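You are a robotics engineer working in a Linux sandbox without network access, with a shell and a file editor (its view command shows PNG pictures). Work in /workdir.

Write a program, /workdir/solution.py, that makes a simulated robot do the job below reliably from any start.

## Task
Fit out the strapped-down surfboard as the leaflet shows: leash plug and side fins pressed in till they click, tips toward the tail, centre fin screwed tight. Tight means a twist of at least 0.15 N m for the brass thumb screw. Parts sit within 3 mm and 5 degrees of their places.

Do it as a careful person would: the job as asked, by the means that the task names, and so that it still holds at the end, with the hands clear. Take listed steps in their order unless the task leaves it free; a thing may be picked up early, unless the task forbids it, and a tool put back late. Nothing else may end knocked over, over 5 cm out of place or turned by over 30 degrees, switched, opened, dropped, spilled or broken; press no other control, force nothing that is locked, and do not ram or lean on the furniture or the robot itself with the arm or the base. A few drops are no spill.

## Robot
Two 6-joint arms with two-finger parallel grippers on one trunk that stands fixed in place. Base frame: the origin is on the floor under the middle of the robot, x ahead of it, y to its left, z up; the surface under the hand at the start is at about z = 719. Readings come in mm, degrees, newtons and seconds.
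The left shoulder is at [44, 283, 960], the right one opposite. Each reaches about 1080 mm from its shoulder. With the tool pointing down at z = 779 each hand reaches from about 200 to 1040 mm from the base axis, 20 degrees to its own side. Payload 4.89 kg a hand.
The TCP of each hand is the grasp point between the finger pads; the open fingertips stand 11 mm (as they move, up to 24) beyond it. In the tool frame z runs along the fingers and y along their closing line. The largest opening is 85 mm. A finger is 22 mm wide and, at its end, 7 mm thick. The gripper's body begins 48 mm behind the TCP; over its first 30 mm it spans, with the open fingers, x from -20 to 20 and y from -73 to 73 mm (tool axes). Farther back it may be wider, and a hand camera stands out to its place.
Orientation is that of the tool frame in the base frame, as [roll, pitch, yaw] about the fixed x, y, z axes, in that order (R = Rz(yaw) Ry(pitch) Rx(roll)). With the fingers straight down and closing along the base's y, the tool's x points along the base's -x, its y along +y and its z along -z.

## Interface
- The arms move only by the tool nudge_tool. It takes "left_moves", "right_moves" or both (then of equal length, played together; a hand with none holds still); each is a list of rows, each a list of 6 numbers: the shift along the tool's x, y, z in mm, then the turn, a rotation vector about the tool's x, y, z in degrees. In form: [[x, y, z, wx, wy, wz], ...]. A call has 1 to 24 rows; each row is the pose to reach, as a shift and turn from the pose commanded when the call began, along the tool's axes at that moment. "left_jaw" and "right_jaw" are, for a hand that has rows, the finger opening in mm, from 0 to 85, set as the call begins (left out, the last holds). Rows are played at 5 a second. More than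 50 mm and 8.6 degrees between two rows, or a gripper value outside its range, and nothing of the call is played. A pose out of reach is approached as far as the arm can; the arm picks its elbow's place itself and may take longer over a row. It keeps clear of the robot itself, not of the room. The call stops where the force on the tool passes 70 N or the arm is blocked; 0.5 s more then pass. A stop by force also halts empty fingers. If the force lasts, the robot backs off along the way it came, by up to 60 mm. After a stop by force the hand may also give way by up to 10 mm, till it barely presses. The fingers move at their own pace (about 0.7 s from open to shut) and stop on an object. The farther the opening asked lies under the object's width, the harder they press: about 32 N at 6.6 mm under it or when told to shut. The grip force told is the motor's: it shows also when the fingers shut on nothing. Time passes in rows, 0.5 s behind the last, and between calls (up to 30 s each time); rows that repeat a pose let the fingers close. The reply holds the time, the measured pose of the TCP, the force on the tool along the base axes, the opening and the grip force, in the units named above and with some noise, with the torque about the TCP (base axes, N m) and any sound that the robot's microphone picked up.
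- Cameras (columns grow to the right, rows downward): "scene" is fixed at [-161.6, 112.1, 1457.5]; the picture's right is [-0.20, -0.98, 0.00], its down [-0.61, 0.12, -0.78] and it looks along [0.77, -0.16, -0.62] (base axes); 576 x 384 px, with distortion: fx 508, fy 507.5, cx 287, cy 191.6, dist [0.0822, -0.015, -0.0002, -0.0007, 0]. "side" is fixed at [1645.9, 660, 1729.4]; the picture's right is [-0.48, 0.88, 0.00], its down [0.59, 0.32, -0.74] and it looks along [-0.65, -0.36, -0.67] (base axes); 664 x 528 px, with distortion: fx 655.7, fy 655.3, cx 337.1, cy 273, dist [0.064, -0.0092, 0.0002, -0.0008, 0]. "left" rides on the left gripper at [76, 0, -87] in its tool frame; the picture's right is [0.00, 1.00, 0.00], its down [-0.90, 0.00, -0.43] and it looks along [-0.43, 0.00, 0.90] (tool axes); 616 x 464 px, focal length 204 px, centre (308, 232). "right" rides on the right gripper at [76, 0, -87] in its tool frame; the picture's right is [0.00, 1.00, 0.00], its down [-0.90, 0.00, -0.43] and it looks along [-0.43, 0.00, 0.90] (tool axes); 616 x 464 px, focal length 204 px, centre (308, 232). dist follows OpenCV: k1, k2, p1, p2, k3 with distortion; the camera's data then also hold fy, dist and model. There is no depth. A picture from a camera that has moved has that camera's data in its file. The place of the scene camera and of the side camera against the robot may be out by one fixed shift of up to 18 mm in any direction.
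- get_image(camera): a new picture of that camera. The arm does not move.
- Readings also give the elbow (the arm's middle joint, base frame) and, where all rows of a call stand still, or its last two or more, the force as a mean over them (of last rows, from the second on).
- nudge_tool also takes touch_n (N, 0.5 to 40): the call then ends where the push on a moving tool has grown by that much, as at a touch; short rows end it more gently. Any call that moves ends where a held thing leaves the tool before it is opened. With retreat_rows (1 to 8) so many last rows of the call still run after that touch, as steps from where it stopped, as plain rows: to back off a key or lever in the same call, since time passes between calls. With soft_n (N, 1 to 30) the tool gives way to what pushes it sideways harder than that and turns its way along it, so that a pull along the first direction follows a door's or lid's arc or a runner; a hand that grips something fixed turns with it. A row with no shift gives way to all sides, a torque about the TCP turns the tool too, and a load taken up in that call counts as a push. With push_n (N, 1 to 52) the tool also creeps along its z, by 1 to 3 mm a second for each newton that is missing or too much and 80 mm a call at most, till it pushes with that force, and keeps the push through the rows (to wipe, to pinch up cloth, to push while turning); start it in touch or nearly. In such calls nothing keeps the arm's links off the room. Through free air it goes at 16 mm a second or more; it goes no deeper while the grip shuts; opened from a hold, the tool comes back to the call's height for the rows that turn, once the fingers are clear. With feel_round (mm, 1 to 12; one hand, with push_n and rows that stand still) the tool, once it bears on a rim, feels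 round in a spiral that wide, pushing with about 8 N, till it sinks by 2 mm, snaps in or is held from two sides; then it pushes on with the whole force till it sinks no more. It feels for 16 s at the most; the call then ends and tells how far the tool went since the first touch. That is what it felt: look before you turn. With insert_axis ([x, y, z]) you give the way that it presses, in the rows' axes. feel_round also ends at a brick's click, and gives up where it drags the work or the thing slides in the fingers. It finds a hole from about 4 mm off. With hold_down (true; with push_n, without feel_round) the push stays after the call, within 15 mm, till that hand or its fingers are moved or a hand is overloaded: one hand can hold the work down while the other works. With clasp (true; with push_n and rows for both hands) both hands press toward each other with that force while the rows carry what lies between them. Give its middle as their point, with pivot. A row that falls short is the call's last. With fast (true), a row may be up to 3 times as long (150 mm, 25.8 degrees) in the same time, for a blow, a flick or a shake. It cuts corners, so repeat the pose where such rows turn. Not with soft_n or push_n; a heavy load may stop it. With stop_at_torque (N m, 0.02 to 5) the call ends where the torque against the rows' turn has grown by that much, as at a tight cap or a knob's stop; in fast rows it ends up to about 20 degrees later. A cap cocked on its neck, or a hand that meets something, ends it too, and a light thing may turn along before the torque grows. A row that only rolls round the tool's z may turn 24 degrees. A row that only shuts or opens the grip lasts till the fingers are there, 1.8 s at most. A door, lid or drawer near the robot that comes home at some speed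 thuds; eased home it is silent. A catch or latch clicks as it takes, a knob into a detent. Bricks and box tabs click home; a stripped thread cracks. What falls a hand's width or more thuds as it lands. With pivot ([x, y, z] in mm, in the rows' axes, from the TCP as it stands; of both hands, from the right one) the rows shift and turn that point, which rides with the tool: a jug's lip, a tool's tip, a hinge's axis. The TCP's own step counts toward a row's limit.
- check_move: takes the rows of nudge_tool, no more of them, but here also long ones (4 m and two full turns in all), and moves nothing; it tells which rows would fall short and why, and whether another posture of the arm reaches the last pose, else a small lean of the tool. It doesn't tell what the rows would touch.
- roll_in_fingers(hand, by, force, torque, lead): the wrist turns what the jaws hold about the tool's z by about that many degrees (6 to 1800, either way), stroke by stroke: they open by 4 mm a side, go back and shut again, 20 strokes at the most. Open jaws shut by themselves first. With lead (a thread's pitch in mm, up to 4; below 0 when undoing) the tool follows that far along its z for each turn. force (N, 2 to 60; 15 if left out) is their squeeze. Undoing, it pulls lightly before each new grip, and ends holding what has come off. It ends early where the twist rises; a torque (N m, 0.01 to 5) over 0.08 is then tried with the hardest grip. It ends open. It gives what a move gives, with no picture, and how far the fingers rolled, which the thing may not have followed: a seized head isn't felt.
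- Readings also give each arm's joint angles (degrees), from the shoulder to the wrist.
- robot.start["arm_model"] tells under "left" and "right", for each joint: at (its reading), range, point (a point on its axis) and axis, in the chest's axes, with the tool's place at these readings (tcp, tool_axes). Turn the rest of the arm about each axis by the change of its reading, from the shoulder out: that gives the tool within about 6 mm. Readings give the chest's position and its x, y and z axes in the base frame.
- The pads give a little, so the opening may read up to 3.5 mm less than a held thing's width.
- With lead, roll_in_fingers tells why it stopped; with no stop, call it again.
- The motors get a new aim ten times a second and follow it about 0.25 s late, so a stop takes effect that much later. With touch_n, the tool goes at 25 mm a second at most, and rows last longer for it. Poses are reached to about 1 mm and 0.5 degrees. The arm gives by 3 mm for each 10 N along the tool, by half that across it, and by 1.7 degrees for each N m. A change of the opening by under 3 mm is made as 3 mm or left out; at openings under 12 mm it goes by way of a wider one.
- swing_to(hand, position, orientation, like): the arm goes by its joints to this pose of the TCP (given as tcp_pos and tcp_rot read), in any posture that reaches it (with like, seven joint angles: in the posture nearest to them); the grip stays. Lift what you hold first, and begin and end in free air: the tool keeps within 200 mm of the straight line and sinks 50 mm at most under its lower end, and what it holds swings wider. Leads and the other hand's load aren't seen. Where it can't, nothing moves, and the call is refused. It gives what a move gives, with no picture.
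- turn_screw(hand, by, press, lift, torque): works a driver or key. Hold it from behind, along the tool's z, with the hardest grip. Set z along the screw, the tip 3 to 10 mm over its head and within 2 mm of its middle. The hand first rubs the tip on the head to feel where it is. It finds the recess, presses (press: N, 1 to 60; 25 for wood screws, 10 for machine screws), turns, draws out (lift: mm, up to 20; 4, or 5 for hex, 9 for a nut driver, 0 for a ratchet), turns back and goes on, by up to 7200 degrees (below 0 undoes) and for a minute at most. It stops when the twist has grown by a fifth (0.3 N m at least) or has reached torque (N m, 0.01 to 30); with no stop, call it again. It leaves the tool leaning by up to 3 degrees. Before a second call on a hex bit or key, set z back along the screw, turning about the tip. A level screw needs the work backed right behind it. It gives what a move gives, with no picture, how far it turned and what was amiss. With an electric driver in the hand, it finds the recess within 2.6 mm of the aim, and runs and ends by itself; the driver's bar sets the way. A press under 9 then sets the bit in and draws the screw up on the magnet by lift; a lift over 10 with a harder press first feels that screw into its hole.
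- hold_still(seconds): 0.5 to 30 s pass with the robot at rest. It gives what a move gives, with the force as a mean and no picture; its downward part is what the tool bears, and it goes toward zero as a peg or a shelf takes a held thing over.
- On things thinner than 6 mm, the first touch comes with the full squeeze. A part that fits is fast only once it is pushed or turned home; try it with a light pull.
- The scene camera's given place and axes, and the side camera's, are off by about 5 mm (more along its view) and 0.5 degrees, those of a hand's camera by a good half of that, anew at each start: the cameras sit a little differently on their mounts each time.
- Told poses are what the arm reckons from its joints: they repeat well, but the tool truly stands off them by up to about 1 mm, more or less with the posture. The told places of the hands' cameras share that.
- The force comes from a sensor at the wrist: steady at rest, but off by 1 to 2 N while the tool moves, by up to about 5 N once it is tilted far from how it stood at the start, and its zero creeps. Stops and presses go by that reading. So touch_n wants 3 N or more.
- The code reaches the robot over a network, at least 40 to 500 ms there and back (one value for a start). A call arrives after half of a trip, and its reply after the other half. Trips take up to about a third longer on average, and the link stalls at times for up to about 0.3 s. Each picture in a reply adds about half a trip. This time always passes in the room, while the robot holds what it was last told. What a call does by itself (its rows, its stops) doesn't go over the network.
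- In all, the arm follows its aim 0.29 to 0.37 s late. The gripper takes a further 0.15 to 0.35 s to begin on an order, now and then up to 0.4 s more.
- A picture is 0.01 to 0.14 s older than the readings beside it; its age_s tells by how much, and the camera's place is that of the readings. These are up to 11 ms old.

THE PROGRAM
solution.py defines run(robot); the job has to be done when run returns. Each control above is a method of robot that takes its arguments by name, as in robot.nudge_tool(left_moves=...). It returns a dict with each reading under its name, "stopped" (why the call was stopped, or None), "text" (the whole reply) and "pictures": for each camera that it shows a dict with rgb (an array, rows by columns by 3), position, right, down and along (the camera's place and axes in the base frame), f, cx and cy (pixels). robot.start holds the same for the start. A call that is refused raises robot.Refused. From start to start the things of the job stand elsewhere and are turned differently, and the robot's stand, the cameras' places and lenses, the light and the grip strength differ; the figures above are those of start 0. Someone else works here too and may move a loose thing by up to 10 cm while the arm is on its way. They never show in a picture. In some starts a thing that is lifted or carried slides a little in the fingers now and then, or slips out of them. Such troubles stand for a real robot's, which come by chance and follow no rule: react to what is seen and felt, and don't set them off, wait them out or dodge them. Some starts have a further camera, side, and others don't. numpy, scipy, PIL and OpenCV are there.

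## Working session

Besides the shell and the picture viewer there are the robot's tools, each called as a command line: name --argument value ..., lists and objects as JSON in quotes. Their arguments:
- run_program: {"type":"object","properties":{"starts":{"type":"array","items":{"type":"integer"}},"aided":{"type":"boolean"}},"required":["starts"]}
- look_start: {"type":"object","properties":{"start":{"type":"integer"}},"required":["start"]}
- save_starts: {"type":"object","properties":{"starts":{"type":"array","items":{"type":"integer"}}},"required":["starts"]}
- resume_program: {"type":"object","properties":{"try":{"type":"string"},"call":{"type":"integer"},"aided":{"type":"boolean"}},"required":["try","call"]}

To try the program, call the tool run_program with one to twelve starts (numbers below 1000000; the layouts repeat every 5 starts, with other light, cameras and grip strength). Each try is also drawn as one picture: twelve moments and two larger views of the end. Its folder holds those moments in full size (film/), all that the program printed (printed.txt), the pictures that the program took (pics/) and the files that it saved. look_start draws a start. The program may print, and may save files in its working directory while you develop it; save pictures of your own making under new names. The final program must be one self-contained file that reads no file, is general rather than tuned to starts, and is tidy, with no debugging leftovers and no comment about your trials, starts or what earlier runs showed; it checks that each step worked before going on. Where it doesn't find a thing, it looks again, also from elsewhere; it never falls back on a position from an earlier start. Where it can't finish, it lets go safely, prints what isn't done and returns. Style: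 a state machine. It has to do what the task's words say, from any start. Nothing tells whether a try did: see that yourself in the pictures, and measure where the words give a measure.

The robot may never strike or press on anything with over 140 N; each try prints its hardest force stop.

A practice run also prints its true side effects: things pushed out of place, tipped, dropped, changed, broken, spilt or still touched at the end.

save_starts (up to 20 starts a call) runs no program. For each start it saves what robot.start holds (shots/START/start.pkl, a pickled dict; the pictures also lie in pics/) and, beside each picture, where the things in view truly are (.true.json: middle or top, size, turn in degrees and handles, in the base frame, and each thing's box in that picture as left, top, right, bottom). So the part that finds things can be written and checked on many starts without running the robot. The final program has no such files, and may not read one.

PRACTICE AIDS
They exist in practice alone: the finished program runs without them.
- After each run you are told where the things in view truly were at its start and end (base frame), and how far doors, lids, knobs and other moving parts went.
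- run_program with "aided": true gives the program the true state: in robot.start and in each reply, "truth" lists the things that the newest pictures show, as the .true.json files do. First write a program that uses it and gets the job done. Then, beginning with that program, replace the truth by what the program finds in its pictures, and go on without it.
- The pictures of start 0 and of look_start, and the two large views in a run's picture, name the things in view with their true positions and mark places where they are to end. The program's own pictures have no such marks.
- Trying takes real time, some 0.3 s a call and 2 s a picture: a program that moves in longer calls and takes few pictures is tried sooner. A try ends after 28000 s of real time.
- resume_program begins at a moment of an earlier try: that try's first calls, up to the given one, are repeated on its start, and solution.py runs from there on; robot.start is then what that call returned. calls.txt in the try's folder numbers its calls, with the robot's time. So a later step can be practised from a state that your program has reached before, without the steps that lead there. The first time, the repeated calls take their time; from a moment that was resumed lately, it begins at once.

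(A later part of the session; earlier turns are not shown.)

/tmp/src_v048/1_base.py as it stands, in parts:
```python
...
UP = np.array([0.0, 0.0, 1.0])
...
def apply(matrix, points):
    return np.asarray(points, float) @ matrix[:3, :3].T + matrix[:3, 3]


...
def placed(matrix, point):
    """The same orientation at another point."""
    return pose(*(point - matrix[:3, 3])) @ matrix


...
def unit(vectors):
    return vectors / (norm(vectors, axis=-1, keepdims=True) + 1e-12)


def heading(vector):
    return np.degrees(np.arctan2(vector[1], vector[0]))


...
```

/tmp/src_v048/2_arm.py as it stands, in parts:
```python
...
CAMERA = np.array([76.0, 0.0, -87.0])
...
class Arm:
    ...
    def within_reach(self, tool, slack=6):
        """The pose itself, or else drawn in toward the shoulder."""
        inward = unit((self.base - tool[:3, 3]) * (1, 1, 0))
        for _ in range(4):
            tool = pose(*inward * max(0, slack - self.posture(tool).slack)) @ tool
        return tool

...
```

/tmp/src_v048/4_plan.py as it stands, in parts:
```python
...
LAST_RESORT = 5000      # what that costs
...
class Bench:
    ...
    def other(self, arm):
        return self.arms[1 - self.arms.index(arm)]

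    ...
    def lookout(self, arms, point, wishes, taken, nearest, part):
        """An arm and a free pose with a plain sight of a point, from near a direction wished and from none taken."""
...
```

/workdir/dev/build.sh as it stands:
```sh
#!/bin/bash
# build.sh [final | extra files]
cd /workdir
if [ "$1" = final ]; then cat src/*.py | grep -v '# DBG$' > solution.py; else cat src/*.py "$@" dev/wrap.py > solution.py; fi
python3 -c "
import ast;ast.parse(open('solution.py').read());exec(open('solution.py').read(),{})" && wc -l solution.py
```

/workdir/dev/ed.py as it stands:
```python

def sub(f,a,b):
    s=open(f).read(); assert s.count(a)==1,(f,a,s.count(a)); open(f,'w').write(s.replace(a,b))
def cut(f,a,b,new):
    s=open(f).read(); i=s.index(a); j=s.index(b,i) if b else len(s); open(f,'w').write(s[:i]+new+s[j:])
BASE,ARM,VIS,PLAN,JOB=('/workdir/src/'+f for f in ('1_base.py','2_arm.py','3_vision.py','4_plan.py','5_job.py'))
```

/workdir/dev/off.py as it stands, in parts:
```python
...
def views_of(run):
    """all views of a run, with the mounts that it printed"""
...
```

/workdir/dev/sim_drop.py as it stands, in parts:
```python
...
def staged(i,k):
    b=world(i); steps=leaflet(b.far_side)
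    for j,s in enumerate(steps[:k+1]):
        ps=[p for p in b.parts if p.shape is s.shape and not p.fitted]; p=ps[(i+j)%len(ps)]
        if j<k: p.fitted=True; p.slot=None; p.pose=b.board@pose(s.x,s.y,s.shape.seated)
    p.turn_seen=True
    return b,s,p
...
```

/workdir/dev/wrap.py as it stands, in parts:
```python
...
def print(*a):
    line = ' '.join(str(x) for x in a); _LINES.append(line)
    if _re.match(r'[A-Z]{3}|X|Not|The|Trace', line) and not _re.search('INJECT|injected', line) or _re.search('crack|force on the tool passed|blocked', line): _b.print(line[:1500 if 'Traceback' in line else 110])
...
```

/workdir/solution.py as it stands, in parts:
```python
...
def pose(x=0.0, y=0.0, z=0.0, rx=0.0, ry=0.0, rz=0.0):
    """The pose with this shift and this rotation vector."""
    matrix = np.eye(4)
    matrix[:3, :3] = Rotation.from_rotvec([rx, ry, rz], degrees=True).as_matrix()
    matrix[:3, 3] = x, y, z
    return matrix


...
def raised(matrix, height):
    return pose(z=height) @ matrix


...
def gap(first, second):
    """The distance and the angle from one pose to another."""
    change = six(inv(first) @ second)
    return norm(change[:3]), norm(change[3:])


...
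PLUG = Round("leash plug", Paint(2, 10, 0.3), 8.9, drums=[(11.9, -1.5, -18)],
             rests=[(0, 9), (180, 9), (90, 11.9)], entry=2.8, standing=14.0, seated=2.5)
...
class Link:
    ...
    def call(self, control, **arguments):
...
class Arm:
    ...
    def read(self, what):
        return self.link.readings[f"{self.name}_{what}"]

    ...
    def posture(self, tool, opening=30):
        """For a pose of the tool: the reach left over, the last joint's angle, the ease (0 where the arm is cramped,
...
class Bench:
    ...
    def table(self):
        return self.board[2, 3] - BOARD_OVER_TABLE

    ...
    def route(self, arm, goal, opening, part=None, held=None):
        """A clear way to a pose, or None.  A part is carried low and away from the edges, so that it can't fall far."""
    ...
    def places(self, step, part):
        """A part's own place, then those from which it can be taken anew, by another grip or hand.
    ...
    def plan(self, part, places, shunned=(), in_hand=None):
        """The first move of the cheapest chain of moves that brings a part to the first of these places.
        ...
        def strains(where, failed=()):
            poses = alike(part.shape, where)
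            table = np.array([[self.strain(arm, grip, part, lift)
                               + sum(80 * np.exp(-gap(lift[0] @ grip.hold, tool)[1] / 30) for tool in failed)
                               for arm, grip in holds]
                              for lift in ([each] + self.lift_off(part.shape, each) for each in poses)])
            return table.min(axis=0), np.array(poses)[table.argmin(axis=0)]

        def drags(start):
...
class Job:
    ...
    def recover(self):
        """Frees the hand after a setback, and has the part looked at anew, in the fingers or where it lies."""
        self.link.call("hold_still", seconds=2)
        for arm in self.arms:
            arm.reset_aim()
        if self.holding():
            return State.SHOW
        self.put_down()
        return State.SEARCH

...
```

run_program --starts '[20410,31771,48202,57313,66954,70125,81236,92347,103458,214569,325672,436783]'

```text
start 20410: the program ran to its end; ended at 1114 s after 318 calls; force stops 0; side effects: none; picture: runs/050_start20410/film.png
truly, at the start (base frame, mm): teal centre fin middle [439.0, -121.0, 798.0], turned -129.0 degrees; orange side fin middle [386.0, -103.0, 787.0], turned -129.0 degrees; orange side fin middle [510.0, -203.0, 787.0], turned -129.0 degrees; yellow side fin middle [346.0, -68.0, 776.0], turned -129.0 degrees; yellow side fin middle [470.0, -168.0, 776.0], turned -129.0 degrees; brass thumb screw middle [415.0, 11.0, 741.0], turned -129.0 degrees; red leash plug middle [465.0, -30.0, 746.0], turned -133.0 degrees; leaflet middle [791.0, -195.0, 852.0], turned -130.0 degrees
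truly, at the end (base frame, mm): teal centre fin middle [786.0, 200.0, 869.0], turned -129.0 degrees; orange side fin middle [786.0, 415.0, 859.0], turned -129.0 degrees; orange side fin middle [997.0, 246.0, 859.0], turned -129.0 degrees; yellow side fin middle [885.0, 147.0, 848.0], turned -129.0 degrees; yellow side fin middle [713.0, 285.0, 848.0], turned -129.0 degrees; brass thumb screw middle [837.0, 262.0, 813.0], turned -128.0 degrees; red leash plug middle [710.0, 106.0, 803.0], turned -129.0 degrees
CARRY: the part slipped out of the left hand
CARRY: the part slipped out of the left hand
ENTER: the orange side fin touches too early
All parts are fitted.

start 31771: the program ran to its end; ended at 798 s after 233 calls; force stops 0; side effects: none; picture: runs/050_start31771/film.png
truly, at the start (base frame, mm): teal centre fin middle [485.0, -61.0, 794.0], turned -122.0 degrees; orange side fin middle [429.0, -50.0, 783.0], turned -122.0 degrees; orange side fin middle [564.0, -134.0, 783.0], turned -122.0 degrees; yellow side fin middle [386.0, -20.0, 773.0], turned -122.0 degrees; yellow side fin middle [521.0, -104.0, 773.0], turned -122.0 degrees; brass thumb screw middle [444.0, 67.0, 737.0], turned -122.0 degrees; red leash plug middle [494.0, 32.0, 743.0], turned -117.0 degrees; leaflet middle [876.0, -130.0, 848.0], turned -108.0 degrees
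truly, at the end (base frame, mm): teal centre fin middle [791.0, 300.0, 866.0], turned -122.0 degrees; orange side fin middle [994.0, 370.0, 855.0], turned -122.0 degrees; orange side fin middle [765.0, 513.0, 855.0], turned -122.0 degrees; yellow side fin middle [894.0, 258.0, 845.0], turned -122.0 degrees; yellow side fin middle [708.0, 374.0, 845.0], turned -122.0 degrees; brass thumb screw middle [833.0, 367.0, 809.0], turned -92.0 degrees; red leash plug middle [727.0, 196.0, 800.0], turned 59.0 degrees; truck hanger middle [258.0, -737.0, 795.0], turned -122.0 degrees; leaflet middle [580.0, -878.0, 848.0], turned -122.0 degrees
ENTER: the teal centre fin touches too early
All parts are fitted.

start 48202: the program ran to its end; ended at 856 s after 250 calls; force stops 0; side effects: none; picture: runs/050_start48202/film.png
truly, at the start (base frame, mm): teal centre fin middle [708.0, -456.0, 804.0], turned -99.0 degrees; orange side fin middle [653.0, -467.0, 793.0], turned -99.0 degrees; orange side fin middle [810.0, -492.0, 793.0], turned -99.0 degrees; yellow side fin middle [601.0, -457.0, 782.0], turned -99.0 degrees; yellow side fin middle [758.0, -481.0, 782.0], turned -99.0 degrees; brass thumb screw middle [621.0, -354.0, 746.0], turned -99.0 degrees; red leash plug middle [678.0, -368.0, 752.0], turned -101.0 degrees
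truly, at the end (base frame, mm): teal centre fin middle [848.0, -4.0, 875.0], turned -99.0 degrees; orange side fin middle [1008.0, 140.0, 865.0], turned -99.0 degrees; orange side fin middle [741.0, 182.0, 865.0], turned -99.0 degrees; yellow side fin middle [960.0, -2.0, 854.0], turned -99.0 degrees; yellow side fin middle [743.0, 32.0, 854.0], turned -99.0 degrees; brass thumb screw middle [861.0, 75.0, 818.0], turned -76.0 degrees; red leash plug middle [830.0, -124.0, 809.0], turned -98.0 degrees
All parts are fitted.

start 57313: the program ran to its end; ended at 840 s after 272 calls; force stops 0; side effects: none; picture: runs/050_start57313/film.png
truly, at the start (base frame, mm): teal centre fin middle [665.0, -516.0, 801.0], turned -104.0 degrees; orange side fin middle [608.0, -522.0, 790.0], turned -104.0 degrees; orange side fin middle [763.0, -560.0, 790.0], turned -104.0 degrees; yellow side fin middle [557.0, -507.0, 779.0], turned -104.0 degrees; yellow side fin middle [712.0, -545.0, 779.0], turned -104.0 degrees; brass thumb screw middle [586.0, -406.0, 743.0], turned -104.0 degrees; red leash plug middle [645.0, -427.0, 749.0], turned -110.0 degrees
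truly, at the end (base frame, mm): teal centre fin middle [844.0, -77.0, 872.0], turned -104.0 degrees; orange side fin middle [1015.0, 52.0, 862.0], turned -104.0 degrees; orange side fin middle [753.0, 117.0, 862.0], turned -104.0 degrees; yellow side fin middle [955.0, -85.0, 851.0], turned -104.0 degrees; yellow side fin middle [742.0, -32.0, 851.0], turned -104.0 degrees; brass thumb screw middle [863.0, 0.0, 815.0], turned -89.0 degrees; red leash plug middle [815.0, -196.0, 806.0], turned -105.0 degrees
All parts are fitted.

start 66954: the program ran to its end; ended at 850 s after 266 calls; force stops 0; side effects: none; picture: runs/050_start66954/film.png
truly, at the start (base frame, mm): teal centre fin middle [462.0, -69.0, 797.0], turned -121.0 degrees; orange side fin middle [406.0, -59.0, 786.0], turned -121.0 degrees; orange side fin middle [543.0, -140.0, 786.0], turned -121.0 degrees; yellow side fin middle [362.0, -30.0, 775.0], turned -121.0 degrees; yellow side fin middle [498.0, -111.0, 775.0], turned -121.0 degrees; brass thumb screw middle [419.0, 59.0, 739.0], turned -121.0 degrees; red leash plug middle [456.0, 25.0, 745.0], turned -123.0 degrees
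truly, at the end (base frame, mm): teal centre fin middle [760.0, 298.0, 868.0], turned -121.0 degrees; orange side fin middle [962.0, 373.0, 858.0], turned -121.0 degrees; orange side fin middle [729.0, 511.0, 858.0], turned -121.0 degrees; yellow side fin middle [865.0, 259.0, 847.0], turned -121.0 degrees; yellow side fin middle [675.0, 371.0, 847.0], turned -121.0 degrees; brass thumb screw middle [801.0, 367.0, 811.0], turned -108.0 degrees; red leash plug middle [698.0, 194.0, 802.0], turned -121.0 degrees; truck hanger middle [249.0, -749.0, 798.0], turned -121.0 degrees; leaflet middle [574.0, -884.0, 851.0], turned -121.0 degrees
ENTER: the orange side fin touches too early
ENTER: the yellow side fin touches too early
All parts are fitted.

start 70125: the program ran to its end; ended at 1187 s after 341 calls; force stops 0; side effects: none; picture: runs/050_start70125/film.png
truly, at the start (base frame, mm): teal centre fin middle [439.0, -121.0, 798.0], turned -129.0 degrees; orange side fin middle [386.0, -103.0, 787.0], turned -129.0 degrees; orange side fin middle [510.0, -203.0, 787.0], turned -129.0 degrees; yellow side fin middle [346.0, -68.0, 776.0], turned -129.0 degrees; yellow side fin middle [470.0, -168.0, 776.0], turned -129.0 degrees; brass thumb screw middle [415.0, 11.0, 741.0], turned -129.0 degrees; red leash plug middle [465.0, -30.0, 746.0], turned -133.0 degrees; leaflet middle [791.0, -195.0, 852.0], turned -130.0 degrees
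truly, at the end (base frame, mm): teal centre fin middle [787.0, 201.0, 869.0], turned -129.0 degrees; orange side fin middle [786.0, 415.0, 859.0], turned -129.0 degrees; orange side fin middle [997.0, 246.0, 859.0], turned -129.0 degrees; yellow side fin middle [885.0, 147.0, 848.0], turned -129.0 degrees; yellow side fin middle [713.0, 285.0, 848.0], turned -129.0 degrees; brass thumb screw middle [837.0, 262.0, 813.0], turned -125.0 degrees; red leash plug middle [710.0, 106.0, 803.0], turned -129.0 degrees
CARRY: the part slipped out of the left hand
ENTER: the orange side fin touches too early
ENTER: the yellow side fin touches too early
All parts are fitted.

start 81236: the program ran to its end; ended at 719 s after 225 calls; force stops 0; side effects: none; picture: runs/050_start81236/film.png
truly, at the start (base frame, mm): teal centre fin middle [485.0, -61.0, 794.0], turned -122.0 degrees; orange side fin middle [429.0, -50.0, 783.0], turned -122.0 degrees; orange side fin middle [564.0, -134.0, 783.0], turned -122.0 degrees; yellow side fin middle [386.0, -20.0, 773.0], turned -122.0 degrees; yellow side fin middle [521.0, -104.0, 773.0], turned -122.0 degrees; brass thumb screw middle [444.0, 67.0, 737.0], turned -122.0 degrees; red leash plug middle [494.0, 32.0, 743.0], turned -117.0 degrees; leaflet middle [876.0, -130.0, 848.0], turned -108.0 degrees
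truly, at the end (base frame, mm): teal centre fin middle [791.0, 300.0, 866.0], turned -122.0 degrees; orange side fin middle [994.0, 370.0, 855.0], turned -122.0 degrees; orange side fin middle [765.0, 513.0, 855.0], turned -122.0 degrees; yellow side fin middle [894.0, 258.0, 845.0], turned -122.0 degrees; yellow side fin middle [708.0, 374.0, 845.0], turned -122.0 degrees; brass thumb screw middle [833.0, 367.0, 809.0], turned -93.0 degrees; red leash plug middle [727.0, 196.0, 800.0], turned 58.0 degrees; truck hanger middle [258.0, -737.0, 795.0], turned -122.0 degrees; leaflet middle [580.0, -878.0, 848.0], turned -122.0 degrees
All parts are fitted.

start 92347: the program ran to its end; ended at 883 s after 250 calls; force stops 0; side effects: none; picture: runs/050_start92347/film.png
truly, at the start (base frame, mm): teal centre fin middle [708.0, -456.0, 804.0], turned -99.0 degrees; orange side fin middle [653.0, -467.0, 793.0], turned -99.0 degrees; orange side fin middle [810.0, -492.0, 793.0], turned -99.0 degrees; yellow side fin middle [601.0, -457.0, 782.0], turned -99.0 degrees; yellow side fin middle [758.0, -481.0, 782.0], turned -99.0 degrees; brass thumb screw middle [621.0, -354.0, 746.0], turned -99.0 degrees; red leash plug middle [678.0, -368.0, 752.0], turned -101.0 degrees
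truly, at the end (base frame, mm): teal centre fin middle [848.0, -4.0, 875.0], turned -99.0 degrees; orange side fin middle [1007.0, 140.0, 865.0], turned -99.0 degrees; orange side fin middle [741.0, 182.0, 865.0], turned -99.0 degrees; yellow side fin middle [960.0, -2.0, 854.0], turned -99.0 degrees; yellow side fin middle [743.0, 32.0, 854.0], turned -99.0 degrees; brass thumb screw middle [861.0, 75.0, 818.0], turned -55.0 degrees; red leash plug middle [830.0, -124.0, 809.0], turned -99.0 degrees
All parts are fitted.

start 103458: the program ran to its end; ended at 811 s after 263 calls; force stops 0; side effects: none; picture: runs/050_start103458/film.png
truly, at the start (base frame, mm): teal centre fin middle [665.0, -516.0, 801.0], turned -104.0 degrees; orange side fin middle [608.0, -522.0, 790.0], turned -104.0 degrees; orange side fin middle [763.0, -560.0, 790.0], turned -104.0 degrees; yellow side fin middle [557.0, -507.0, 779.0], turned -104.0 degrees; yellow side fin middle [712.0, -545.0, 779.0], turned -104.0 degrees; brass thumb screw middle [586.0, -406.0, 743.0], turned -104.0 degrees; red leash plug middle [645.0, -427.0, 749.0], turned -110.0 degrees
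truly, at the end (base frame, mm): teal centre fin middle [844.0, -78.0, 872.0], turned -104.0 degrees; orange side fin middle [1015.0, 52.0, 862.0], turned -104.0 degrees; orange side fin middle [753.0, 117.0, 862.0], turned -104.0 degrees; yellow side fin middle [955.0, -85.0, 851.0], turned -104.0 degrees; yellow side fin middle [742.0, -32.0, 851.0], turned -104.0 degrees; brass thumb screw middle [863.0, 0.0, 815.0], turned -88.0 degrees; red leash plug middle [815.0, -196.0, 806.0], turned -104.0 degrees
All parts are fitted.

start 214569: the program ran to its end; ended at 893 s after 262 calls; force stops 0; side effects: none; picture: runs/050_start214569/film.png
truly, at the start (base frame, mm): teal centre fin middle [462.0, -69.0, 797.0], turned -121.0 degrees; orange side fin middle [406.0, -59.0, 786.0], turned -121.0 degrees; orange side fin middle [543.0, -140.0, 786.0], turned -121.0 degrees; yellow side fin middle [362.0, -30.0, 775.0], turned -121.0 degrees; yellow side fin middle [498.0, -111.0, 775.0], turned -121.0 degrees; brass thumb screw middle [419.0, 59.0, 739.0], turned -121.0 degrees; red leash plug middle [456.0, 25.0, 745.0], turned -123.0 degrees; leaflet middle [903.0, -42.0, 851.0], turned -106.0 degrees
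truly, at the end (base frame, mm): teal centre fin middle [760.0, 299.0, 868.0], turned -121.0 degrees; orange side fin middle [961.0, 373.0, 858.0], turned -121.0 degrees; orange side fin middle [729.0, 511.0, 858.0], turned -121.0 degrees; yellow side fin middle [865.0, 259.0, 847.0], turned -121.0 degrees; yellow side fin middle [675.0, 371.0, 847.0], turned -121.0 degrees; brass thumb screw middle [801.0, 367.0, 811.0], turned -31.0 degrees; red leash plug middle [698.0, 194.0, 802.0], turned -123.0 degrees; truck hanger middle [249.0, -749.0, 798.0], turned -121.0 degrees; leaflet middle [574.0, -884.0, 851.0], turned -121.0 degrees
All parts are fitted.

start 325672: the program ran to its end; ended at 823 s after 251 calls; force stops 0; side effects: none; picture: runs/050_start325672/film.png
truly, at the start (base frame, mm): teal centre fin middle [708.0, -456.0, 804.0], turned -99.0 degrees; orange side fin middle [653.0, -467.0, 793.0], turned -99.0 degrees; orange side fin middle [810.0, -492.0, 793.0], turned -99.0 degrees; yellow side fin middle [600.0, -457.0, 782.0], turned -99.0 degrees; yellow side fin middle [758.0, -482.0, 782.0], turned -99.0 degrees; brass thumb screw middle [621.0, -354.0, 746.0], turned -99.0 degrees; red leash plug middle [678.0, -368.0, 752.0], turned -101.0 degrees
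truly, at the end (base frame, mm): teal centre fin middle [848.0, -5.0, 875.0], turned -99.0 degrees; orange side fin middle [1008.0, 140.0, 865.0], turned -99.0 degrees; orange side fin middle [741.0, 182.0, 865.0], turned -99.0 degrees; yellow side fin middle [960.0, -2.0, 854.0], turned -99.0 degrees; yellow side fin middle [743.0, 32.0, 854.0], turned -99.0 degrees; brass thumb screw middle [861.0, 74.0, 818.0], turned -65.0 degrees; red leash plug middle [830.0, -124.0, 809.0], turned -100.0 degrees
All parts are fitted.

start 436783: the program ran to its end; ended at 1432 s after 521 calls; force stops 0; side effects: none; picture: runs/050_start436783/film.png
truly, at the start (base frame, mm): teal centre fin middle [665.0, -516.0, 801.0], turned -104.0 degrees; orange side fin middle [608.0, -522.0, 790.0], turned -104.0 degrees; orange side fin middle [763.0, -560.0, 790.0], turned -104.0 degrees; yellow side fin middle [557.0, -507.0, 779.0], turned -104.0 degrees; yellow side fin middle [712.0, -545.0, 779.0], turned -104.0 degrees; brass thumb screw middle [586.0, -406.0, 743.0], turned -104.0 degrees; red leash plug middle [645.0, -427.0, 749.0], turned -110.0 degrees
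truly, at the end (base frame, mm): teal centre fin middle [844.0, -77.0, 872.0], turned -104.0 degrees; orange side fin middle [1015.0, 52.0, 862.0], turned -104.0 degrees; orange side fin middle [753.0, 117.0, 862.0], turned -104.0 degrees; yellow side fin middle [955.0, -85.0, 851.0], turned -104.0 degrees; yellow side fin middle [742.0, -32.0, 851.0], turned -104.0 degrees; brass thumb screw middle [863.0, 0.0, 815.0], turned -90.0 degrees; red leash plug middle [815.0, -196.0, 806.0], turned -103.0 degrees
ENTER: the orange side fin touches too early
ENTER: the orange side fin does not go in
ENTER: the orange side fin does not go in
All parts are fitted.
```

```bash
cd /workdir && python3 - <<'E'
exec(open('dev/ed.py').read())
sub(PLAN,'''            return table.min(axis=0), np.array(poses)[table.argmin(axis=0)]
''','''            if part.shape is PLUG:    # it is turned no more than need be
                table += np.c_[[gap(each, part.pose)[1] / 5 for each in poses]]
            return table.min(axis=0), np.array(poses)[table.argmin(axis=0)]
''')
sub(JOB,'''        self.link.call("hold_still", seconds=2)
''','''        self.link.call("hold_still", seconds=2)    # a part that has fallen has to lie still before it is sought
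''')
E
cat > /tmp/t_plug.py <<'E'
exec(open('/workdir/dev/sim_drop.py').read().split("if __name__=='__main__':\n    N=")[0])
for i in range(5):
    for flip in (0,180):
        b,s,p=staged(i,0); p.pose=p.pose@pose(rz=flip); m=b.plan(p,b.places(s,p)[:1])
        t0,t1=m.source@m.grip.hold,b.board@m.place.pose@m.grip.hold
        m.arm.aim=raised(t0,26); p.pose=m.source
        print(i,flip,m.arm.name,round(m.cost),'turn',round(gap(m.source,b.board@m.place.pose)[1]),'roll',[round(m.arm.posture(t).roll) for t in (t0,t1)],'route',b.route(m.arm,raised(t1,40),24,p,inv(m.grip.hold)) is not None)
E
OMP_NUM_THREADS=1 python3 /tmp/t_plug.py; dev/build.sh final; awk 'length>120{print FILENAME": "FNR}' solution.py; diff solution.py /tmp/solution_v049.py; cp -r src /tmp/src_v051
```

```text
0 0 right 205 turn 0 roll [-21, -21] route True
0 180 right 205 turn 0 roll [-21, -21] route True
1 0 left 211 turn 0 roll [-86, -66] route True
1 180 left 211 turn 0 roll [-86, -66] route True
2 0 right 211 turn 0 roll [-88, -69] route True
2 180 right 211 turn 0 roll [-88, -69] route True
3 0 right 211 turn 0 roll [-89, -69] route True
3 180 right 211 turn 0 roll [-89, -69] route True
4 0 right 205 turn 0 roll [-25, -24] route True
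4 180 right 205 turn 0 roll [-25, -24] route True
1942 solution.py
1344,1345d1343
<             if part.shape is PLUG:    # it is turned no more than need be
<                 table += np.c_[[gap(each, part.pose)[1] / 5 for each in poses]]
1859c1857
<         self.link.call("hold_still", seconds=2)    # a part that has fallen has to lie still before it is sought
---
>         self.link.call("hold_still", seconds=2)
```

run_program --starts '[90,91,94,96,97,98,131,135,136,139,142,143]'

```text
start 90: the program ran to its end; ended at 1161 s after 356 calls; force stops 0; side effects: none; picture: runs/051_start90/film.png
truly, at the start (base frame, mm): teal centre fin middle [439.0, -121.0, 798.0], turned -129.0 degrees; orange side fin middle [386.0, -103.0, 787.0], turned -129.0 degrees; orange side fin middle [510.0, -203.0, 787.0], turned -129.0 degrees; yellow side fin middle [346.0, -68.0, 776.0], turned -129.0 degrees; yellow side fin middle [470.0, -168.0, 776.0], turned -129.0 degrees; brass thumb screw middle [415.0, 11.0, 741.0], turned -129.0 degrees; red leash plug middle [465.0, -30.0, 746.0], turned -133.0 degrees; leaflet middle [791.0, -195.0, 852.0], turned -130.0 degrees
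truly, at the end (base frame, mm): teal centre fin middle [787.0, 200.0, 869.0], turned -129.0 degrees; orange side fin middle [786.0, 415.0, 859.0], turned -129.0 degrees; orange side fin middle [997.0, 246.0, 859.0], turned -129.0 degrees; yellow side fin middle [885.0, 147.0, 848.0], turned -129.0 degrees; yellow side fin middle [713.0, 285.0, 848.0], turned -129.0 degrees; brass thumb screw middle [837.0, 262.0, 813.0], turned -112.0 degrees; red leash plug middle [710.0, 106.0, 803.0], turned -129.0 degrees
ENTER: the teal centre fin touches too early
CARRY: the part slipped out of the left hand
All parts are fitted.

start 91: the program ran to its end; ended at 852 s after 270 calls; force stops 0; side effects: none; picture: runs/051_start91/film.png
truly, at the start (base frame, mm): teal centre fin middle [485.0, -61.0, 794.0], turned -122.0 degrees; orange side fin middle [429.0, -50.0, 783.0], turned -122.0 degrees; orange side fin middle [564.0, -134.0, 783.0], turned -122.0 degrees; yellow side fin middle [386.0, -20.0, 773.0], turned -122.0 degrees; yellow side fin middle [521.0, -104.0, 773.0], turned -122.0 degrees; brass thumb screw middle [444.0, 67.0, 737.0], turned -122.0 degrees; red leash plug middle [494.0, 32.0, 743.0], turned -117.0 degrees; leaflet middle [876.0, -130.0, 848.0], turned -108.0 degrees
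truly, at the end (base frame, mm): teal centre fin middle [791.0, 299.0, 866.0], turned -122.0 degrees; orange side fin middle [994.0, 370.0, 855.0], turned -122.0 degrees; orange side fin middle [765.0, 513.0, 855.0], turned -122.0 degrees; yellow side fin middle [894.0, 258.0, 845.0], turned -122.0 degrees; yellow side fin middle [708.0, 374.0, 845.0], turned -122.0 degrees; brass thumb screw middle [833.0, 367.0, 809.0], turned -127.0 degrees; red leash plug middle [727.0, 196.0, 800.0], turned -122.0 degrees; truck hanger middle [258.0, -737.0, 795.0], turned -122.0 degrees; leaflet middle [580.0, -878.0, 848.0], turned -122.0 degrees
ENTER: the orange side fin touches too early
All parts are fitted.

start 94: the program ran to its end; ended at 788 s after 221 calls; force stops 0; side effects: none; picture: runs/051_start94/film.png
truly, at the start (base frame, mm): teal centre fin middle [462.0, -69.0, 797.0], turned -121.0 degrees; orange side fin middle [406.0, -59.0, 786.0], turned -121.0 degrees; orange side fin middle [543.0, -140.0, 786.0], turned -121.0 degrees; yellow side fin middle [362.0, -30.0, 775.0], turned -121.0 degrees; yellow side fin middle [498.0, -111.0, 775.0], turned -121.0 degrees; brass thumb screw middle [419.0, 59.0, 739.0], turned -121.0 degrees; red leash plug middle [456.0, 25.0, 745.0], turned -123.0 degrees
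truly, at the end (base frame, mm): teal centre fin middle [760.0, 298.0, 868.0], turned -121.0 degrees; orange side fin middle [962.0, 373.0, 858.0], turned -121.0 degrees; orange side fin middle [729.0, 511.0, 858.0], turned -121.0 degrees; yellow side fin middle [865.0, 259.0, 847.0], turned -121.0 degrees; yellow side fin middle [675.0, 371.0, 847.0], turned -121.0 degrees; brass thumb screw middle [801.0, 367.0, 811.0], turned -103.0 degrees; red leash plug middle [698.0, 194.0, 802.0], turned -121.0 degrees; truck hanger middle [249.0, -749.0, 798.0], turned -121.0 degrees; leaflet middle [574.0, -884.0, 851.0], turned -121.0 degrees
All parts are fitted.

start 96: the program ran to its end; ended at 975 s after 292 calls; force stops 0; side effects: none; picture: runs/051_start96/film.png
truly, at the start (base frame, mm): teal centre fin middle [485.0, -61.0, 794.0], turned -122.0 degrees; orange side fin middle [429.0, -50.0, 783.0], turned -122.0 degrees; orange side fin middle [564.0, -134.0, 783.0], turned -122.0 degrees; yellow side fin middle [386.0, -20.0, 773.0], turned -122.0 degrees; yellow side fin middle [521.0, -104.0, 773.0], turned -122.0 degrees; brass thumb screw middle [444.0, 67.0, 737.0], turned -122.0 degrees; red leash plug middle [494.0, 32.0, 743.0], turned -117.0 degrees; leaflet middle [876.0, -130.0, 848.0], turned -108.0 degrees
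truly, at the end (base frame, mm): teal centre fin middle [791.0, 300.0, 866.0], turned -122.0 degrees; orange side fin middle [994.0, 370.0, 855.0], turned -122.0 degrees; orange side fin middle [765.0, 513.0, 855.0], turned -122.0 degrees; yellow side fin middle [894.0, 258.0, 845.0], turned -122.0 degrees; yellow side fin middle [708.0, 374.0, 845.0], turned -122.0 degrees; brass thumb screw middle [833.0, 367.0, 809.0], turned 43.0 degrees; red leash plug middle [727.0, 196.0, 800.0], turned -122.0 degrees; truck hanger middle [258.0, -737.0, 795.0], turned -122.0 degrees; leaflet middle [580.0, -878.0, 848.0], turned -122.0 degrees
CARRY: the part slipped out of the left hand
CARRY: the part slipped out of the left hand
All parts are fitted.

start 97: the program ran to its end; ended at 976 s after 280 calls; force stops 0; side effects: none; picture: runs/051_start97/film.png
truly, at the start (base frame, mm): teal centre fin middle [708.0, -456.0, 804.0], turned -99.0 degrees; orange side fin middle [653.0, -467.0, 793.0], turned -99.0 degrees; orange side fin middle [810.0, -492.0, 793.0], turned -99.0 degrees; yellow side fin middle [601.0, -457.0, 782.0], turned -99.0 degrees; yellow side fin middle [758.0, -481.0, 782.0], turned -99.0 degrees; brass thumb screw middle [621.0, -354.0, 746.0], turned -99.0 degrees; red leash plug middle [678.0, -368.0, 752.0], turned -101.0 degrees
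truly, at the end (base frame, mm): teal centre fin middle [848.0, -4.0, 875.0], turned -99.0 degrees; orange side fin middle [1007.0, 140.0, 865.0], turned -99.0 degrees; orange side fin middle [741.0, 182.0, 865.0], turned -99.0 degrees; yellow side fin middle [960.0, -2.0, 854.0], turned -99.0 degrees; yellow side fin middle [743.0, 32.0, 854.0], turned -99.0 degrees; brass thumb screw middle [861.0, 75.0, 818.0], turned -97.0 degrees; red leash plug middle [830.0, -124.0, 809.0], turned -99.0 degrees
All parts are fitted.

start 98: the program ran to its end; ended at 757 s after 241 calls; force stops 0; side effects: none; picture: runs/051_start98/film.png
truly, at the start (base frame, mm): teal centre fin middle [665.0, -516.0, 801.0], turned -104.0 degrees; orange side fin middle [608.0, -522.0, 790.0], turned -104.0 degrees; orange side fin middle [763.0, -560.0, 790.0], turned -104.0 degrees; yellow side fin middle [557.0, -507.0, 779.0], turned -104.0 degrees; yellow side fin middle [712.0, -545.0, 779.0], turned -104.0 degrees; brass thumb screw middle [586.0, -406.0, 743.0], turned -104.0 degrees; red leash plug middle [645.0, -427.0, 749.0], turned -110.0 degrees
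truly, at the end (base frame, mm): teal centre fin middle [844.0, -77.0, 872.0], turned -104.0 degrees; orange side fin middle [1015.0, 52.0, 862.0], turned -104.0 degrees; orange side fin middle [753.0, 117.0, 862.0], turned -104.0 degrees; yellow side fin middle [955.0, -85.0, 851.0], turned -104.0 degrees; yellow side fin middle [742.0, -32.0, 851.0], turned -104.0 degrees; brass thumb screw middle [863.0, 0.0, 815.0], turned -87.0 degrees; red leash plug middle [815.0, -196.0, 806.0], turned -104.0 degrees
All parts are fitted.

start 131: the program ran to its end; ended at 911 s after 311 calls; force stops 0; side effects: none; picture: runs/051_start131/film.png
truly, at the start (base frame, mm): teal centre fin middle [485.0, -61.0, 794.0], turned -122.0 degrees; orange side fin middle [429.0, -50.0, 783.0], turned -122.0 degrees; orange side fin middle [564.0, -134.0, 783.0], turned -122.0 degrees; yellow side fin middle [386.0, -20.0, 773.0], turned -122.0 degrees; yellow side fin middle [521.0, -104.0, 773.0], turned -122.0 degrees; brass thumb screw middle [444.0, 67.0, 737.0], turned -122.0 degrees; red leash plug middle [494.0, 32.0, 743.0], turned -117.0 degrees; leaflet middle [876.0, -130.0, 848.0], turned -108.0 degrees
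truly, at the end (base frame, mm): teal centre fin middle [791.0, 300.0, 866.0], turned -122.0 degrees; orange side fin middle [994.0, 370.0, 855.0], turned -122.0 degrees; orange side fin middle [765.0, 513.0, 855.0], turned -122.0 degrees; yellow side fin middle [894.0, 258.0, 845.0], turned -122.0 degrees; yellow side fin middle [708.0, 374.0, 845.0], turned -122.0 degrees; brass thumb screw middle [833.0, 367.0, 809.0], turned -108.0 degrees; red leash plug middle [727.0, 196.0, 800.0], turned -122.0 degrees; truck hanger middle [258.0, -737.0, 795.0], turned -122.0 degrees; leaflet middle [580.0, -878.0, 848.0], turned -122.0 degrees
CARRY: the part slipped out of the left hand
All parts are fitted.

start 135: the program ran to its end; ended at 764 s after 231 calls; force stops 0; side effects: none; picture: runs/051_start135/film.png
truly, at the start (base frame, mm): teal centre fin middle [439.0, -121.0, 798.0], turned -129.0 degrees; orange side fin middle [386.0, -103.0, 787.0], turned -129.0 degrees; orange side fin middle [510.0, -203.0, 787.0], turned -129.0 degrees; yellow side fin middle [346.0, -68.0, 776.0], turned -129.0 degrees; yellow side fin middle [470.0, -168.0, 776.0], turned -129.0 degrees; brass thumb screw middle [415.0, 11.0, 741.0], turned -129.0 degrees; red leash plug middle [465.0, -30.0, 746.0], turned -133.0 degrees; leaflet middle [791.0, -195.0, 852.0], turned -130.0 degrees
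truly, at the end (base frame, mm): teal centre fin middle [787.0, 201.0, 869.0], turned -129.0 degrees; orange side fin middle [786.0, 415.0, 859.0], turned -129.0 degrees; orange side fin middle [997.0, 246.0, 859.0], turned -129.0 degrees; yellow side fin middle [885.0, 147.0, 848.0], turned -129.0 degrees; yellow side fin middle [713.0, 285.0, 848.0], turned -129.0 degrees; brass thumb screw middle [837.0, 262.0, 813.0], turned -114.0 degrees; red leash plug middle [710.0, 106.0, 803.0], turned -130.0 degrees
All parts are fitted.

start 136: the program ran to its end; ended at 1252 s after 376 calls; force stops 0; side effects: none; picture: runs/051_start136/film.png
truly, at the start (base frame, mm): teal centre fin middle [485.0, -61.0, 794.0], turned -122.0 degrees; orange side fin middle [429.0, -50.0, 783.0], turned -122.0 degrees; orange side fin middle [564.0, -134.0, 783.0], turned -122.0 degrees; yellow side fin middle [386.0, -20.0, 773.0], turned -122.0 degrees; yellow side fin middle [521.0, -104.0, 773.0], turned -122.0 degrees; brass thumb screw middle [444.0, 67.0, 737.0], turned -122.0 degrees; red leash plug middle [494.0, 32.0, 743.0], turned -117.0 degrees; leaflet middle [876.0, -130.0, 848.0], turned -108.0 degrees
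truly, at the end (base frame, mm): teal centre fin middle [791.0, 300.0, 866.0], turned -122.0 degrees; orange side fin middle [994.0, 370.0, 855.0], turned -122.0 degrees; orange side fin middle [765.0, 513.0, 855.0], turned -122.0 degrees; yellow side fin middle [894.0, 258.0, 845.0], turned -122.0 degrees; yellow side fin middle [708.0, 374.0, 845.0], turned -122.0 degrees; brass thumb screw middle [833.0, 367.0, 809.0], turned -27.0 degrees; red leash plug middle [727.0, 196.0, 800.0], turned -121.0 degrees; truck hanger middle [258.0, -737.0, 795.0], turned -122.0 degrees; leaflet middle [580.0, -878.0, 848.0], turned -122.0 degrees
ENTER: the teal centre fin touches too early
ENTER: the orange side fin touches too early
SHOW: the orange side fin is not made out in the fingers
CARRY: the left arm stopped: stopped in row 3 (left hand): the force on the tool changed by as much as was asked; the commanded pose now lies on the row's line, as far along as the tool got
SHOW: the orange side fin is not made out in the fingers
ENTER: the orange side fin touches too early
All parts are fitted.

start 139: the program ran to its end; ended at 714 s after 219 calls; force stops 0; side effects: none; picture: runs/051_start139/film.png
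truly, at the start (base frame, mm): teal centre fin middle [462.0, -69.0, 797.0], turned -121.0 degrees; orange side fin middle [406.0, -59.0, 786.0], turned -121.0 degrees; orange side fin middle [543.0, -140.0, 786.0], turned -121.0 degrees; yellow side fin middle [362.0, -30.0, 775.0], turned -121.0 degrees; yellow side fin middle [498.0, -111.0, 775.0], turned -121.0 degrees; brass thumb screw middle [419.0, 59.0, 739.0], turned -121.0 degrees; red leash plug middle [456.0, 25.0, 745.0], turned -123.0 degrees; leaflet middle [903.0, -42.0, 851.0], turned -106.0 degrees
truly, at the end (base frame, mm): teal centre fin middle [760.0, 299.0, 868.0], turned -121.0 degrees; orange side fin middle [961.0, 373.0, 858.0], turned -121.0 degrees; orange side fin middle [729.0, 511.0, 858.0], turned -121.0 degrees; yellow side fin middle [865.0, 259.0, 847.0], turned -121.0 degrees; yellow side fin middle [675.0, 371.0, 847.0], turned -121.0 degrees; brass thumb screw middle [801.0, 367.0, 811.0], turned -83.0 degrees; red leash plug middle [698.0, 194.0, 802.0], turned -121.0 degrees; truck hanger middle [249.0, -749.0, 798.0], turned -121.0 degrees; leaflet middle [574.0, -884.0, 851.0], turned -121.0 degrees
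All parts are fitted.

start 142: the program ran to its end; ended at 938 s after 296 calls; force stops 0; side effects: none; picture: runs/051_start142/film.png
truly, at the start (base frame, mm): teal centre fin middle [708.0, -456.0, 804.0], turned -99.0 degrees; orange side fin middle [653.0, -467.0, 793.0], turned -99.0 degrees; orange side fin middle [810.0, -492.0, 793.0], turned -99.0 degrees; yellow side fin middle [601.0, -457.0, 782.0], turned -99.0 degrees; yellow side fin middle [758.0, -481.0, 782.0], turned -99.0 degrees; brass thumb screw middle [621.0, -354.0, 746.0], turned -99.0 degrees; red leash plug middle [678.0, -368.0, 752.0], turned -101.0 degrees
truly, at the end (base frame, mm): teal centre fin middle [848.0, -4.0, 875.0], turned -99.0 degrees; orange side fin middle [1007.0, 140.0, 865.0], turned -99.0 degrees; orange side fin middle [741.0, 182.0, 865.0], turned -99.0 degrees; yellow side fin middle [960.0, -2.0, 854.0], turned -99.0 degrees; yellow side fin middle [743.0, 32.0, 854.0], turned -99.0 degrees; brass thumb screw middle [861.0, 75.0, 818.0], turned -66.0 degrees; red leash plug middle [830.0, -124.0, 809.0], turned -100.0 degrees
CARRY: the part slipped out of the right hand
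ENTER: the yellow side fin touches too early
All parts are fitted.

start 143: the program ran to its end; ended at 797 s after 251 calls; force stops 0; side effects: none; picture: runs/051_start143/film.png
truly, at the start (base frame, mm): teal centre fin middle [665.0, -516.0, 801.0], turned -104.0 degrees; orange side fin middle [608.0, -522.0, 790.0], turned -104.0 degrees; orange side fin middle [763.0, -560.0, 790.0], turned -104.0 degrees; yellow side fin middle [557.0, -507.0, 779.0], turned -104.0 degrees; yellow side fin middle [712.0, -545.0, 779.0], turned -104.0 degrees; brass thumb screw middle [586.0, -406.0, 743.0], turned -104.0 degrees; red leash plug middle [645.0, -427.0, 749.0], turned -110.0 degrees
truly, at the end (base frame, mm): teal centre fin middle [844.0, -77.0, 872.0], turned -104.0 degrees; orange side fin middle [1015.0, 52.0, 862.0], turned -104.0 degrees; orange side fin middle [753.0, 117.0, 862.0], turned -104.0 degrees; yellow side fin middle [955.0, -85.0, 851.0], turned -104.0 degrees; yellow side fin middle [742.0, -32.0, 851.0], turned -104.0 degrees; brass thumb screw middle [863.0, 0.0, 815.0], turned -87.0 degrees; red leash plug middle [815.0, -196.0, 806.0], turned -104.0 degrees
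All parts are fitted.
```

```bash
cd /workdir && cp solution.py /tmp/solution_v051.py && dev/build.sh && ls runs/051_start136/pics | tr '\n' ' ' | sed 's/\.png//g; s/[0-9]*_[a-z]*\.json //g' | cut -c1-900; grep get_image runs/051_start136/calls.txt | awk '{printf "%d:%d ", $1,$2}'
```

```text
2030 solution.py
000_left 000_right 000_scene 000_side 004_left 008_left 011_left 014_left 017_left 019_left 022_left 028_right 032_right 035_right 038_right 041_right 043_right 046_right 050_right 053_right 055_right 062_left 064_left 072_left 082_left 086_left 088_left 095_left 106_left 124_left 126_left 135_left 142_right 147_right 148_left 154_left 169_left 172_left 175_left 184_left 191_left 195_left 198_left 202_left 205_left 208_left 210_left 212_left 219_left 228_left 238_left 241_left 249_left 253_left 260_left 264_left 268_left 271_left 274_left 278_left 280_left 289_left 296_left 300_left 304_left 307_left 310_left 314_left 316_left 323_left 337_left 341_left 348_left 354_right 356_right 358_left 363_left 377_left 380_left 387_left 405_left 407_left 414_left 428_left 
3:10 6:18 8:22 10:27 12:33 14:37 16:41 20:58 23:66 25:70 27:75 29:81 31:85 33:89 36:98 38:101 40:104 45:135 47:138 53:155 61:179 64:190 66:193 72:207 81:231 96:264 98:270 105:293 111:314 115:330 116:330 121:358 134:389 137:407 139:410 147:436 154:453 157:460 160:467 163:485 166:491 169:497 171:507 173:510 179:527 187:551 194:726 197:736 204:762 208:770 215:786 219:799 222:805 225:816 228:822 232:835 234:841 242:860 249:876 253:889 256:895 259:906 262:913 266:927 268:932 274:950 288:983 291:994 298:1020 304:1042 306:1046 307:1046 312:1075 325:1106 328:1118 335:1142 352:1180 354:1188 361:1211 374:1242 
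```

run_program --starts '[136]' --aided true

```text
start 136: the program ran to its end; ended at 995 s after 299 calls; force stops 0; side effects: none; picture: runs/052_start136/film.png
truly, at the start (base frame, mm): teal centre fin middle [485.0, -61.0, 794.0], turned -122.0 degrees; orange side fin middle [429.0, -50.0, 783.0], turned -122.0 degrees; orange side fin middle [564.0, -134.0, 783.0], turned -122.0 degrees; yellow side fin middle [386.0, -20.0, 773.0], turned -122.0 degrees; yellow side fin middle [521.0, -104.0, 773.0], turned -122.0 degrees; brass thumb screw middle [444.0, 67.0, 737.0], turned -122.0 degrees; red leash plug middle [494.0, 32.0, 743.0], turned -117.0 degrees; leaflet middle [876.0, -130.0, 848.0], turned -108.0 degrees
truly, at the end (base frame, mm): teal centre fin middle [791.0, 299.0, 866.0], turned -122.0 degrees; orange side fin middle [994.0, 370.0, 855.0], turned -122.0 degrees; orange side fin middle [765.0, 513.0, 855.0], turned -122.0 degrees; yellow side fin middle [894.0, 258.0, 845.0], turned -122.0 degrees; yellow side fin middle [708.0, 374.0, 845.0], turned -122.0 degrees; brass thumb screw middle [833.0, 367.0, 809.0], turned -105.0 degrees; red leash plug middle [727.0, 196.0, 800.0], turned -121.0 degrees; truck hanger middle [258.0, -737.0, 795.0], turned -122.0 degrees; leaflet middle [580.0, -878.0, 848.0], turned -122.0 degrees
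ENTER: the orange side fin touches too early
SHOW: the orange side fin is not made out in the fingers
ENTER: the yellow side fin touches too early
snaps 5 tight 1
```

```bash
cd /workdir && cp /tmp/solution_v051.py solution.py; grep -B3 -A12 "orange side fin touches" runs/052_start136/dbg.txt | cut -c1-190; cat > /tmp/t_show.py <<'E'
exec(open('/workdir/dev/off.py').read())
V,B,log=views_of('052_start136')
print([(k,v.name) for k,v in V.items() if v.state=='show'])
E
OMP_NUM_THREADS=1 python3 /tmp/t_show.py
```

```text
== #163 t=583 enter
      #164 nudge_tool ["stopped in row 12 (left hand): the force on the tool changed by as much as was asked; the commanded pose now lies on the row's line, as far along as t"]
   aim [0. 0.] at [0.02 0.15] -3.3 F [-0.14 -0.28  3.83] False
ENTER: the orange side fin touches too early
== #164 t=587 recover
== #165 t=590 show
  shown [ 0.  0. -0. -0.  0. -0.] 0.0 0 1 E[994.4 370.3 914. ] y-121.9 t0.0 f850.6 T[994 369 909] y-122 t2 f844
  shown [ 101.3    -0.    113.99   -0.   -120.     -0.  ] 0.0 0 1 E[972.1 334.5 965.3] y58.1 t120.0 f931.3 T[994 369 909] y-122 t2 f844
      #168 nudge_tool ["stopped in row 13 (left hand): the force on the tool changed by as much as was asked; the commanded pose now lies on the row's line, as far along as t"]
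SHOW: the orange side fin is not made out in the fingers
== #170 t=603 recover
== #171 t=606 search
  fin pose 0.72 [ 999.66  378.7   805.92   -2.49   -1.58 -122.2 ]
  fin pose 0.47 [987.07 360.27 839.37 -55.74 101.67  33.18]
  fin pose 0.46 [ 989.6   393.75  791.32   -9.92   20.62 -127.42]
    fit 0.97 99 [-299.83  135.77    2.43    1.12    0.42    0.95] 1
[(167, 'left'), (275, 'right'), (278, 'right'), (279, 'left')]
```

```bash
cd /workdir && grep -A12 "^def world" dev/*.py | cut -d- -f2- | head -16; sed -n 1,14p dev/t_cover2.py | cut -c1-220; cat > dev/t_show.py <<'E'
exec(open('/workdir/dev/sim_drop.py').read().split("if __name__=='__main__':\n    N=")[0])
def nviews(b,arm,p,held,op):
    p.pose=arm.aim@held; o=b.other(arm); o.aim=o.rest; taken=[]; point=apply(p.pose,-UP*25)
    frame=pose(rz=heading(arm.aim[:3,1])+90*(op>15))
    for choice in ((25,205),(-25,155)):
        lo=b.lookout([o],point,[(frame@pose(rz=x)@pose(ry=55))[:3,2] for x in choice],taken,170,p)
        if lo: o.aim=lo[1]; taken.append(unit(apply(lo[1],CAMERA)-point))
    o.aim=o.rest
    return len(taken)
def one(a):
    i,k=a; b,s,p=staged(i,k); out=''
    for hop in range(2):
        for n in (1,2,None):
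            mv=b.plan(p,b.places(s,p)[:n])
            if mv.cost<LAST_RESORT: break
        c,arm,g,p.pose,place=mv; held=inv(g.hold); op=np.mean(g.width)
        for a_ in b.arms: a_.aim=a_.rest
        arm.aim=arm.within_reach(raised(b.board@place.pose@g.hold,45+place.sunk),1)
        out+=' %s%d'%(arm.name[0],nviews(b,arm,p,held,op))
        _,y,z=apply(inv(b.board),arm.aim[:3,3]); goal=arm.within_reach(placed(arm.aim,apply(b.board,(X,np.copysign(70,y),z+20))),2)
        ok=b.route(arm,goal,op,p,held) is not None; arm.aim=goal
        out+='>%d%s'%(nviews(b,arm,p,held,op),'' if ok else 'NOWAY')
        p.pose=b.board@place.pose; p.slot=None; arm.aim=arm.rest
        if place.final: break
    return out
X=float(sys.argv[1])
if __name__=='__main__':
    R=Pool().map(one,list(itertools.product(range(5),range(7))),1)
    for i in range(5): print(' |'.join(R[7*i:7*i+7]))
E
time OMP_NUM_THREADS=1 python3 dev/t_show.py -100
```

```text
dev/t_plan.py:def world(i):
    s=pickle.load(open(f'/workdir/shots/{i}/start.pkl','rb')); link=Link(types.SimpleNamespace(start=s)); arms=[Arm(link,n) for n in('left','right')]
    T={t['name']:t for t in json.load(open(f'/workdir/shots/{i}/pics/000_scene.true.json'))['things']}; t=T['teal centre fin']
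    K=pose(*t['centre'],rz=t['yaw'])@pose(8.5,0,-60); B=K@pose(-355.5,69,71.7)
    b=Bench(arms,B); b.stock_rack(K,(YELLOW,ORANGE,TEAL,YELLOW,ORANGE))
    b.parts+=[Part(PLUG,K@pose(-95,-40,17)),Part(SCREW,K@pose(*RACK_SCREW))]
    for a in arms: park(a)
    b.table_edge=233
    return b
def park(a): a.aim=a.upright(a.base+(390,a.side*180,140))
def chain(b,step,parts,verbose=True):
    places=places_for(step,b.far_side); out=[]
    for k in range(5):
exec(open('/workdir/dev/t_cover.py').read().rsplit("if __name__",1)[0])
def scene(seed):
    r=np.random.default_rng(seed); i=seed%5; b=world(i); steps=leaflet(b.far_side); k=r.choice([0,2])
    for s in steps[:k]:
        p=[p for p in b.parts if p.shape is s.shape and not p.fitted][0]; p.fitted=True; p.slot=None; p.pose=b.board@pose(s.x,s.y,s.shape.seated)
    s=steps[k]; p=[p for p in b.parts if p.shape is s.shape][0]; sh=p.shape
    while True:
        x=r.uniform(s.x-60,330); y=np.interp(x,(s.x,0,260),(0,-20*k,-110-30*k))+r.normal(0,45)
        rest=sh.rests[r.choice([0,1,2,2] if k==0 else [1,2,3])]
        g=b.ground(apply(b.board,(x,y,5)))
        p.pose=pose(*g+UP*rest[1],rz=r.uniform(0,360))@pose(ry=-rest[0])@pose(*-sh.middle)
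        pts=apply(p.pose,sh.hull); pts[:,2]=g[2]+8
        if b.outside(g)[0]<-10 and min(b.clearances(np.insert(pts,3,0,axis=1),p))>0: break
    return b,s,p,(i,s.name,round(x),round(y),rest[0],round(heading((inv(b.board)@p.pose)[:3,2])))
 r2>2 | l2>2 | l2>2 | l1>1 | l2>2 | l2>2 | l2>2
 l2>2 | l2>2 | l2>2 | l0>2 | l2>2 | l2>2 | l2>2
 r2>2 | r2>2 | r2>2 | r2>2 l1>1 | r2>2 | r2>2 | r2>2
 r2>2 | r2>2 | r2>2 | r2>2 l1>2 | r2>2 | r2>2 | r2>2
 r2>2 | l2>2 | l2>2 | l1>2 | l2>2 | l2>2 | l2>2
real	1m39.490s
user	2m24.721s
sys	0m0.594s
```

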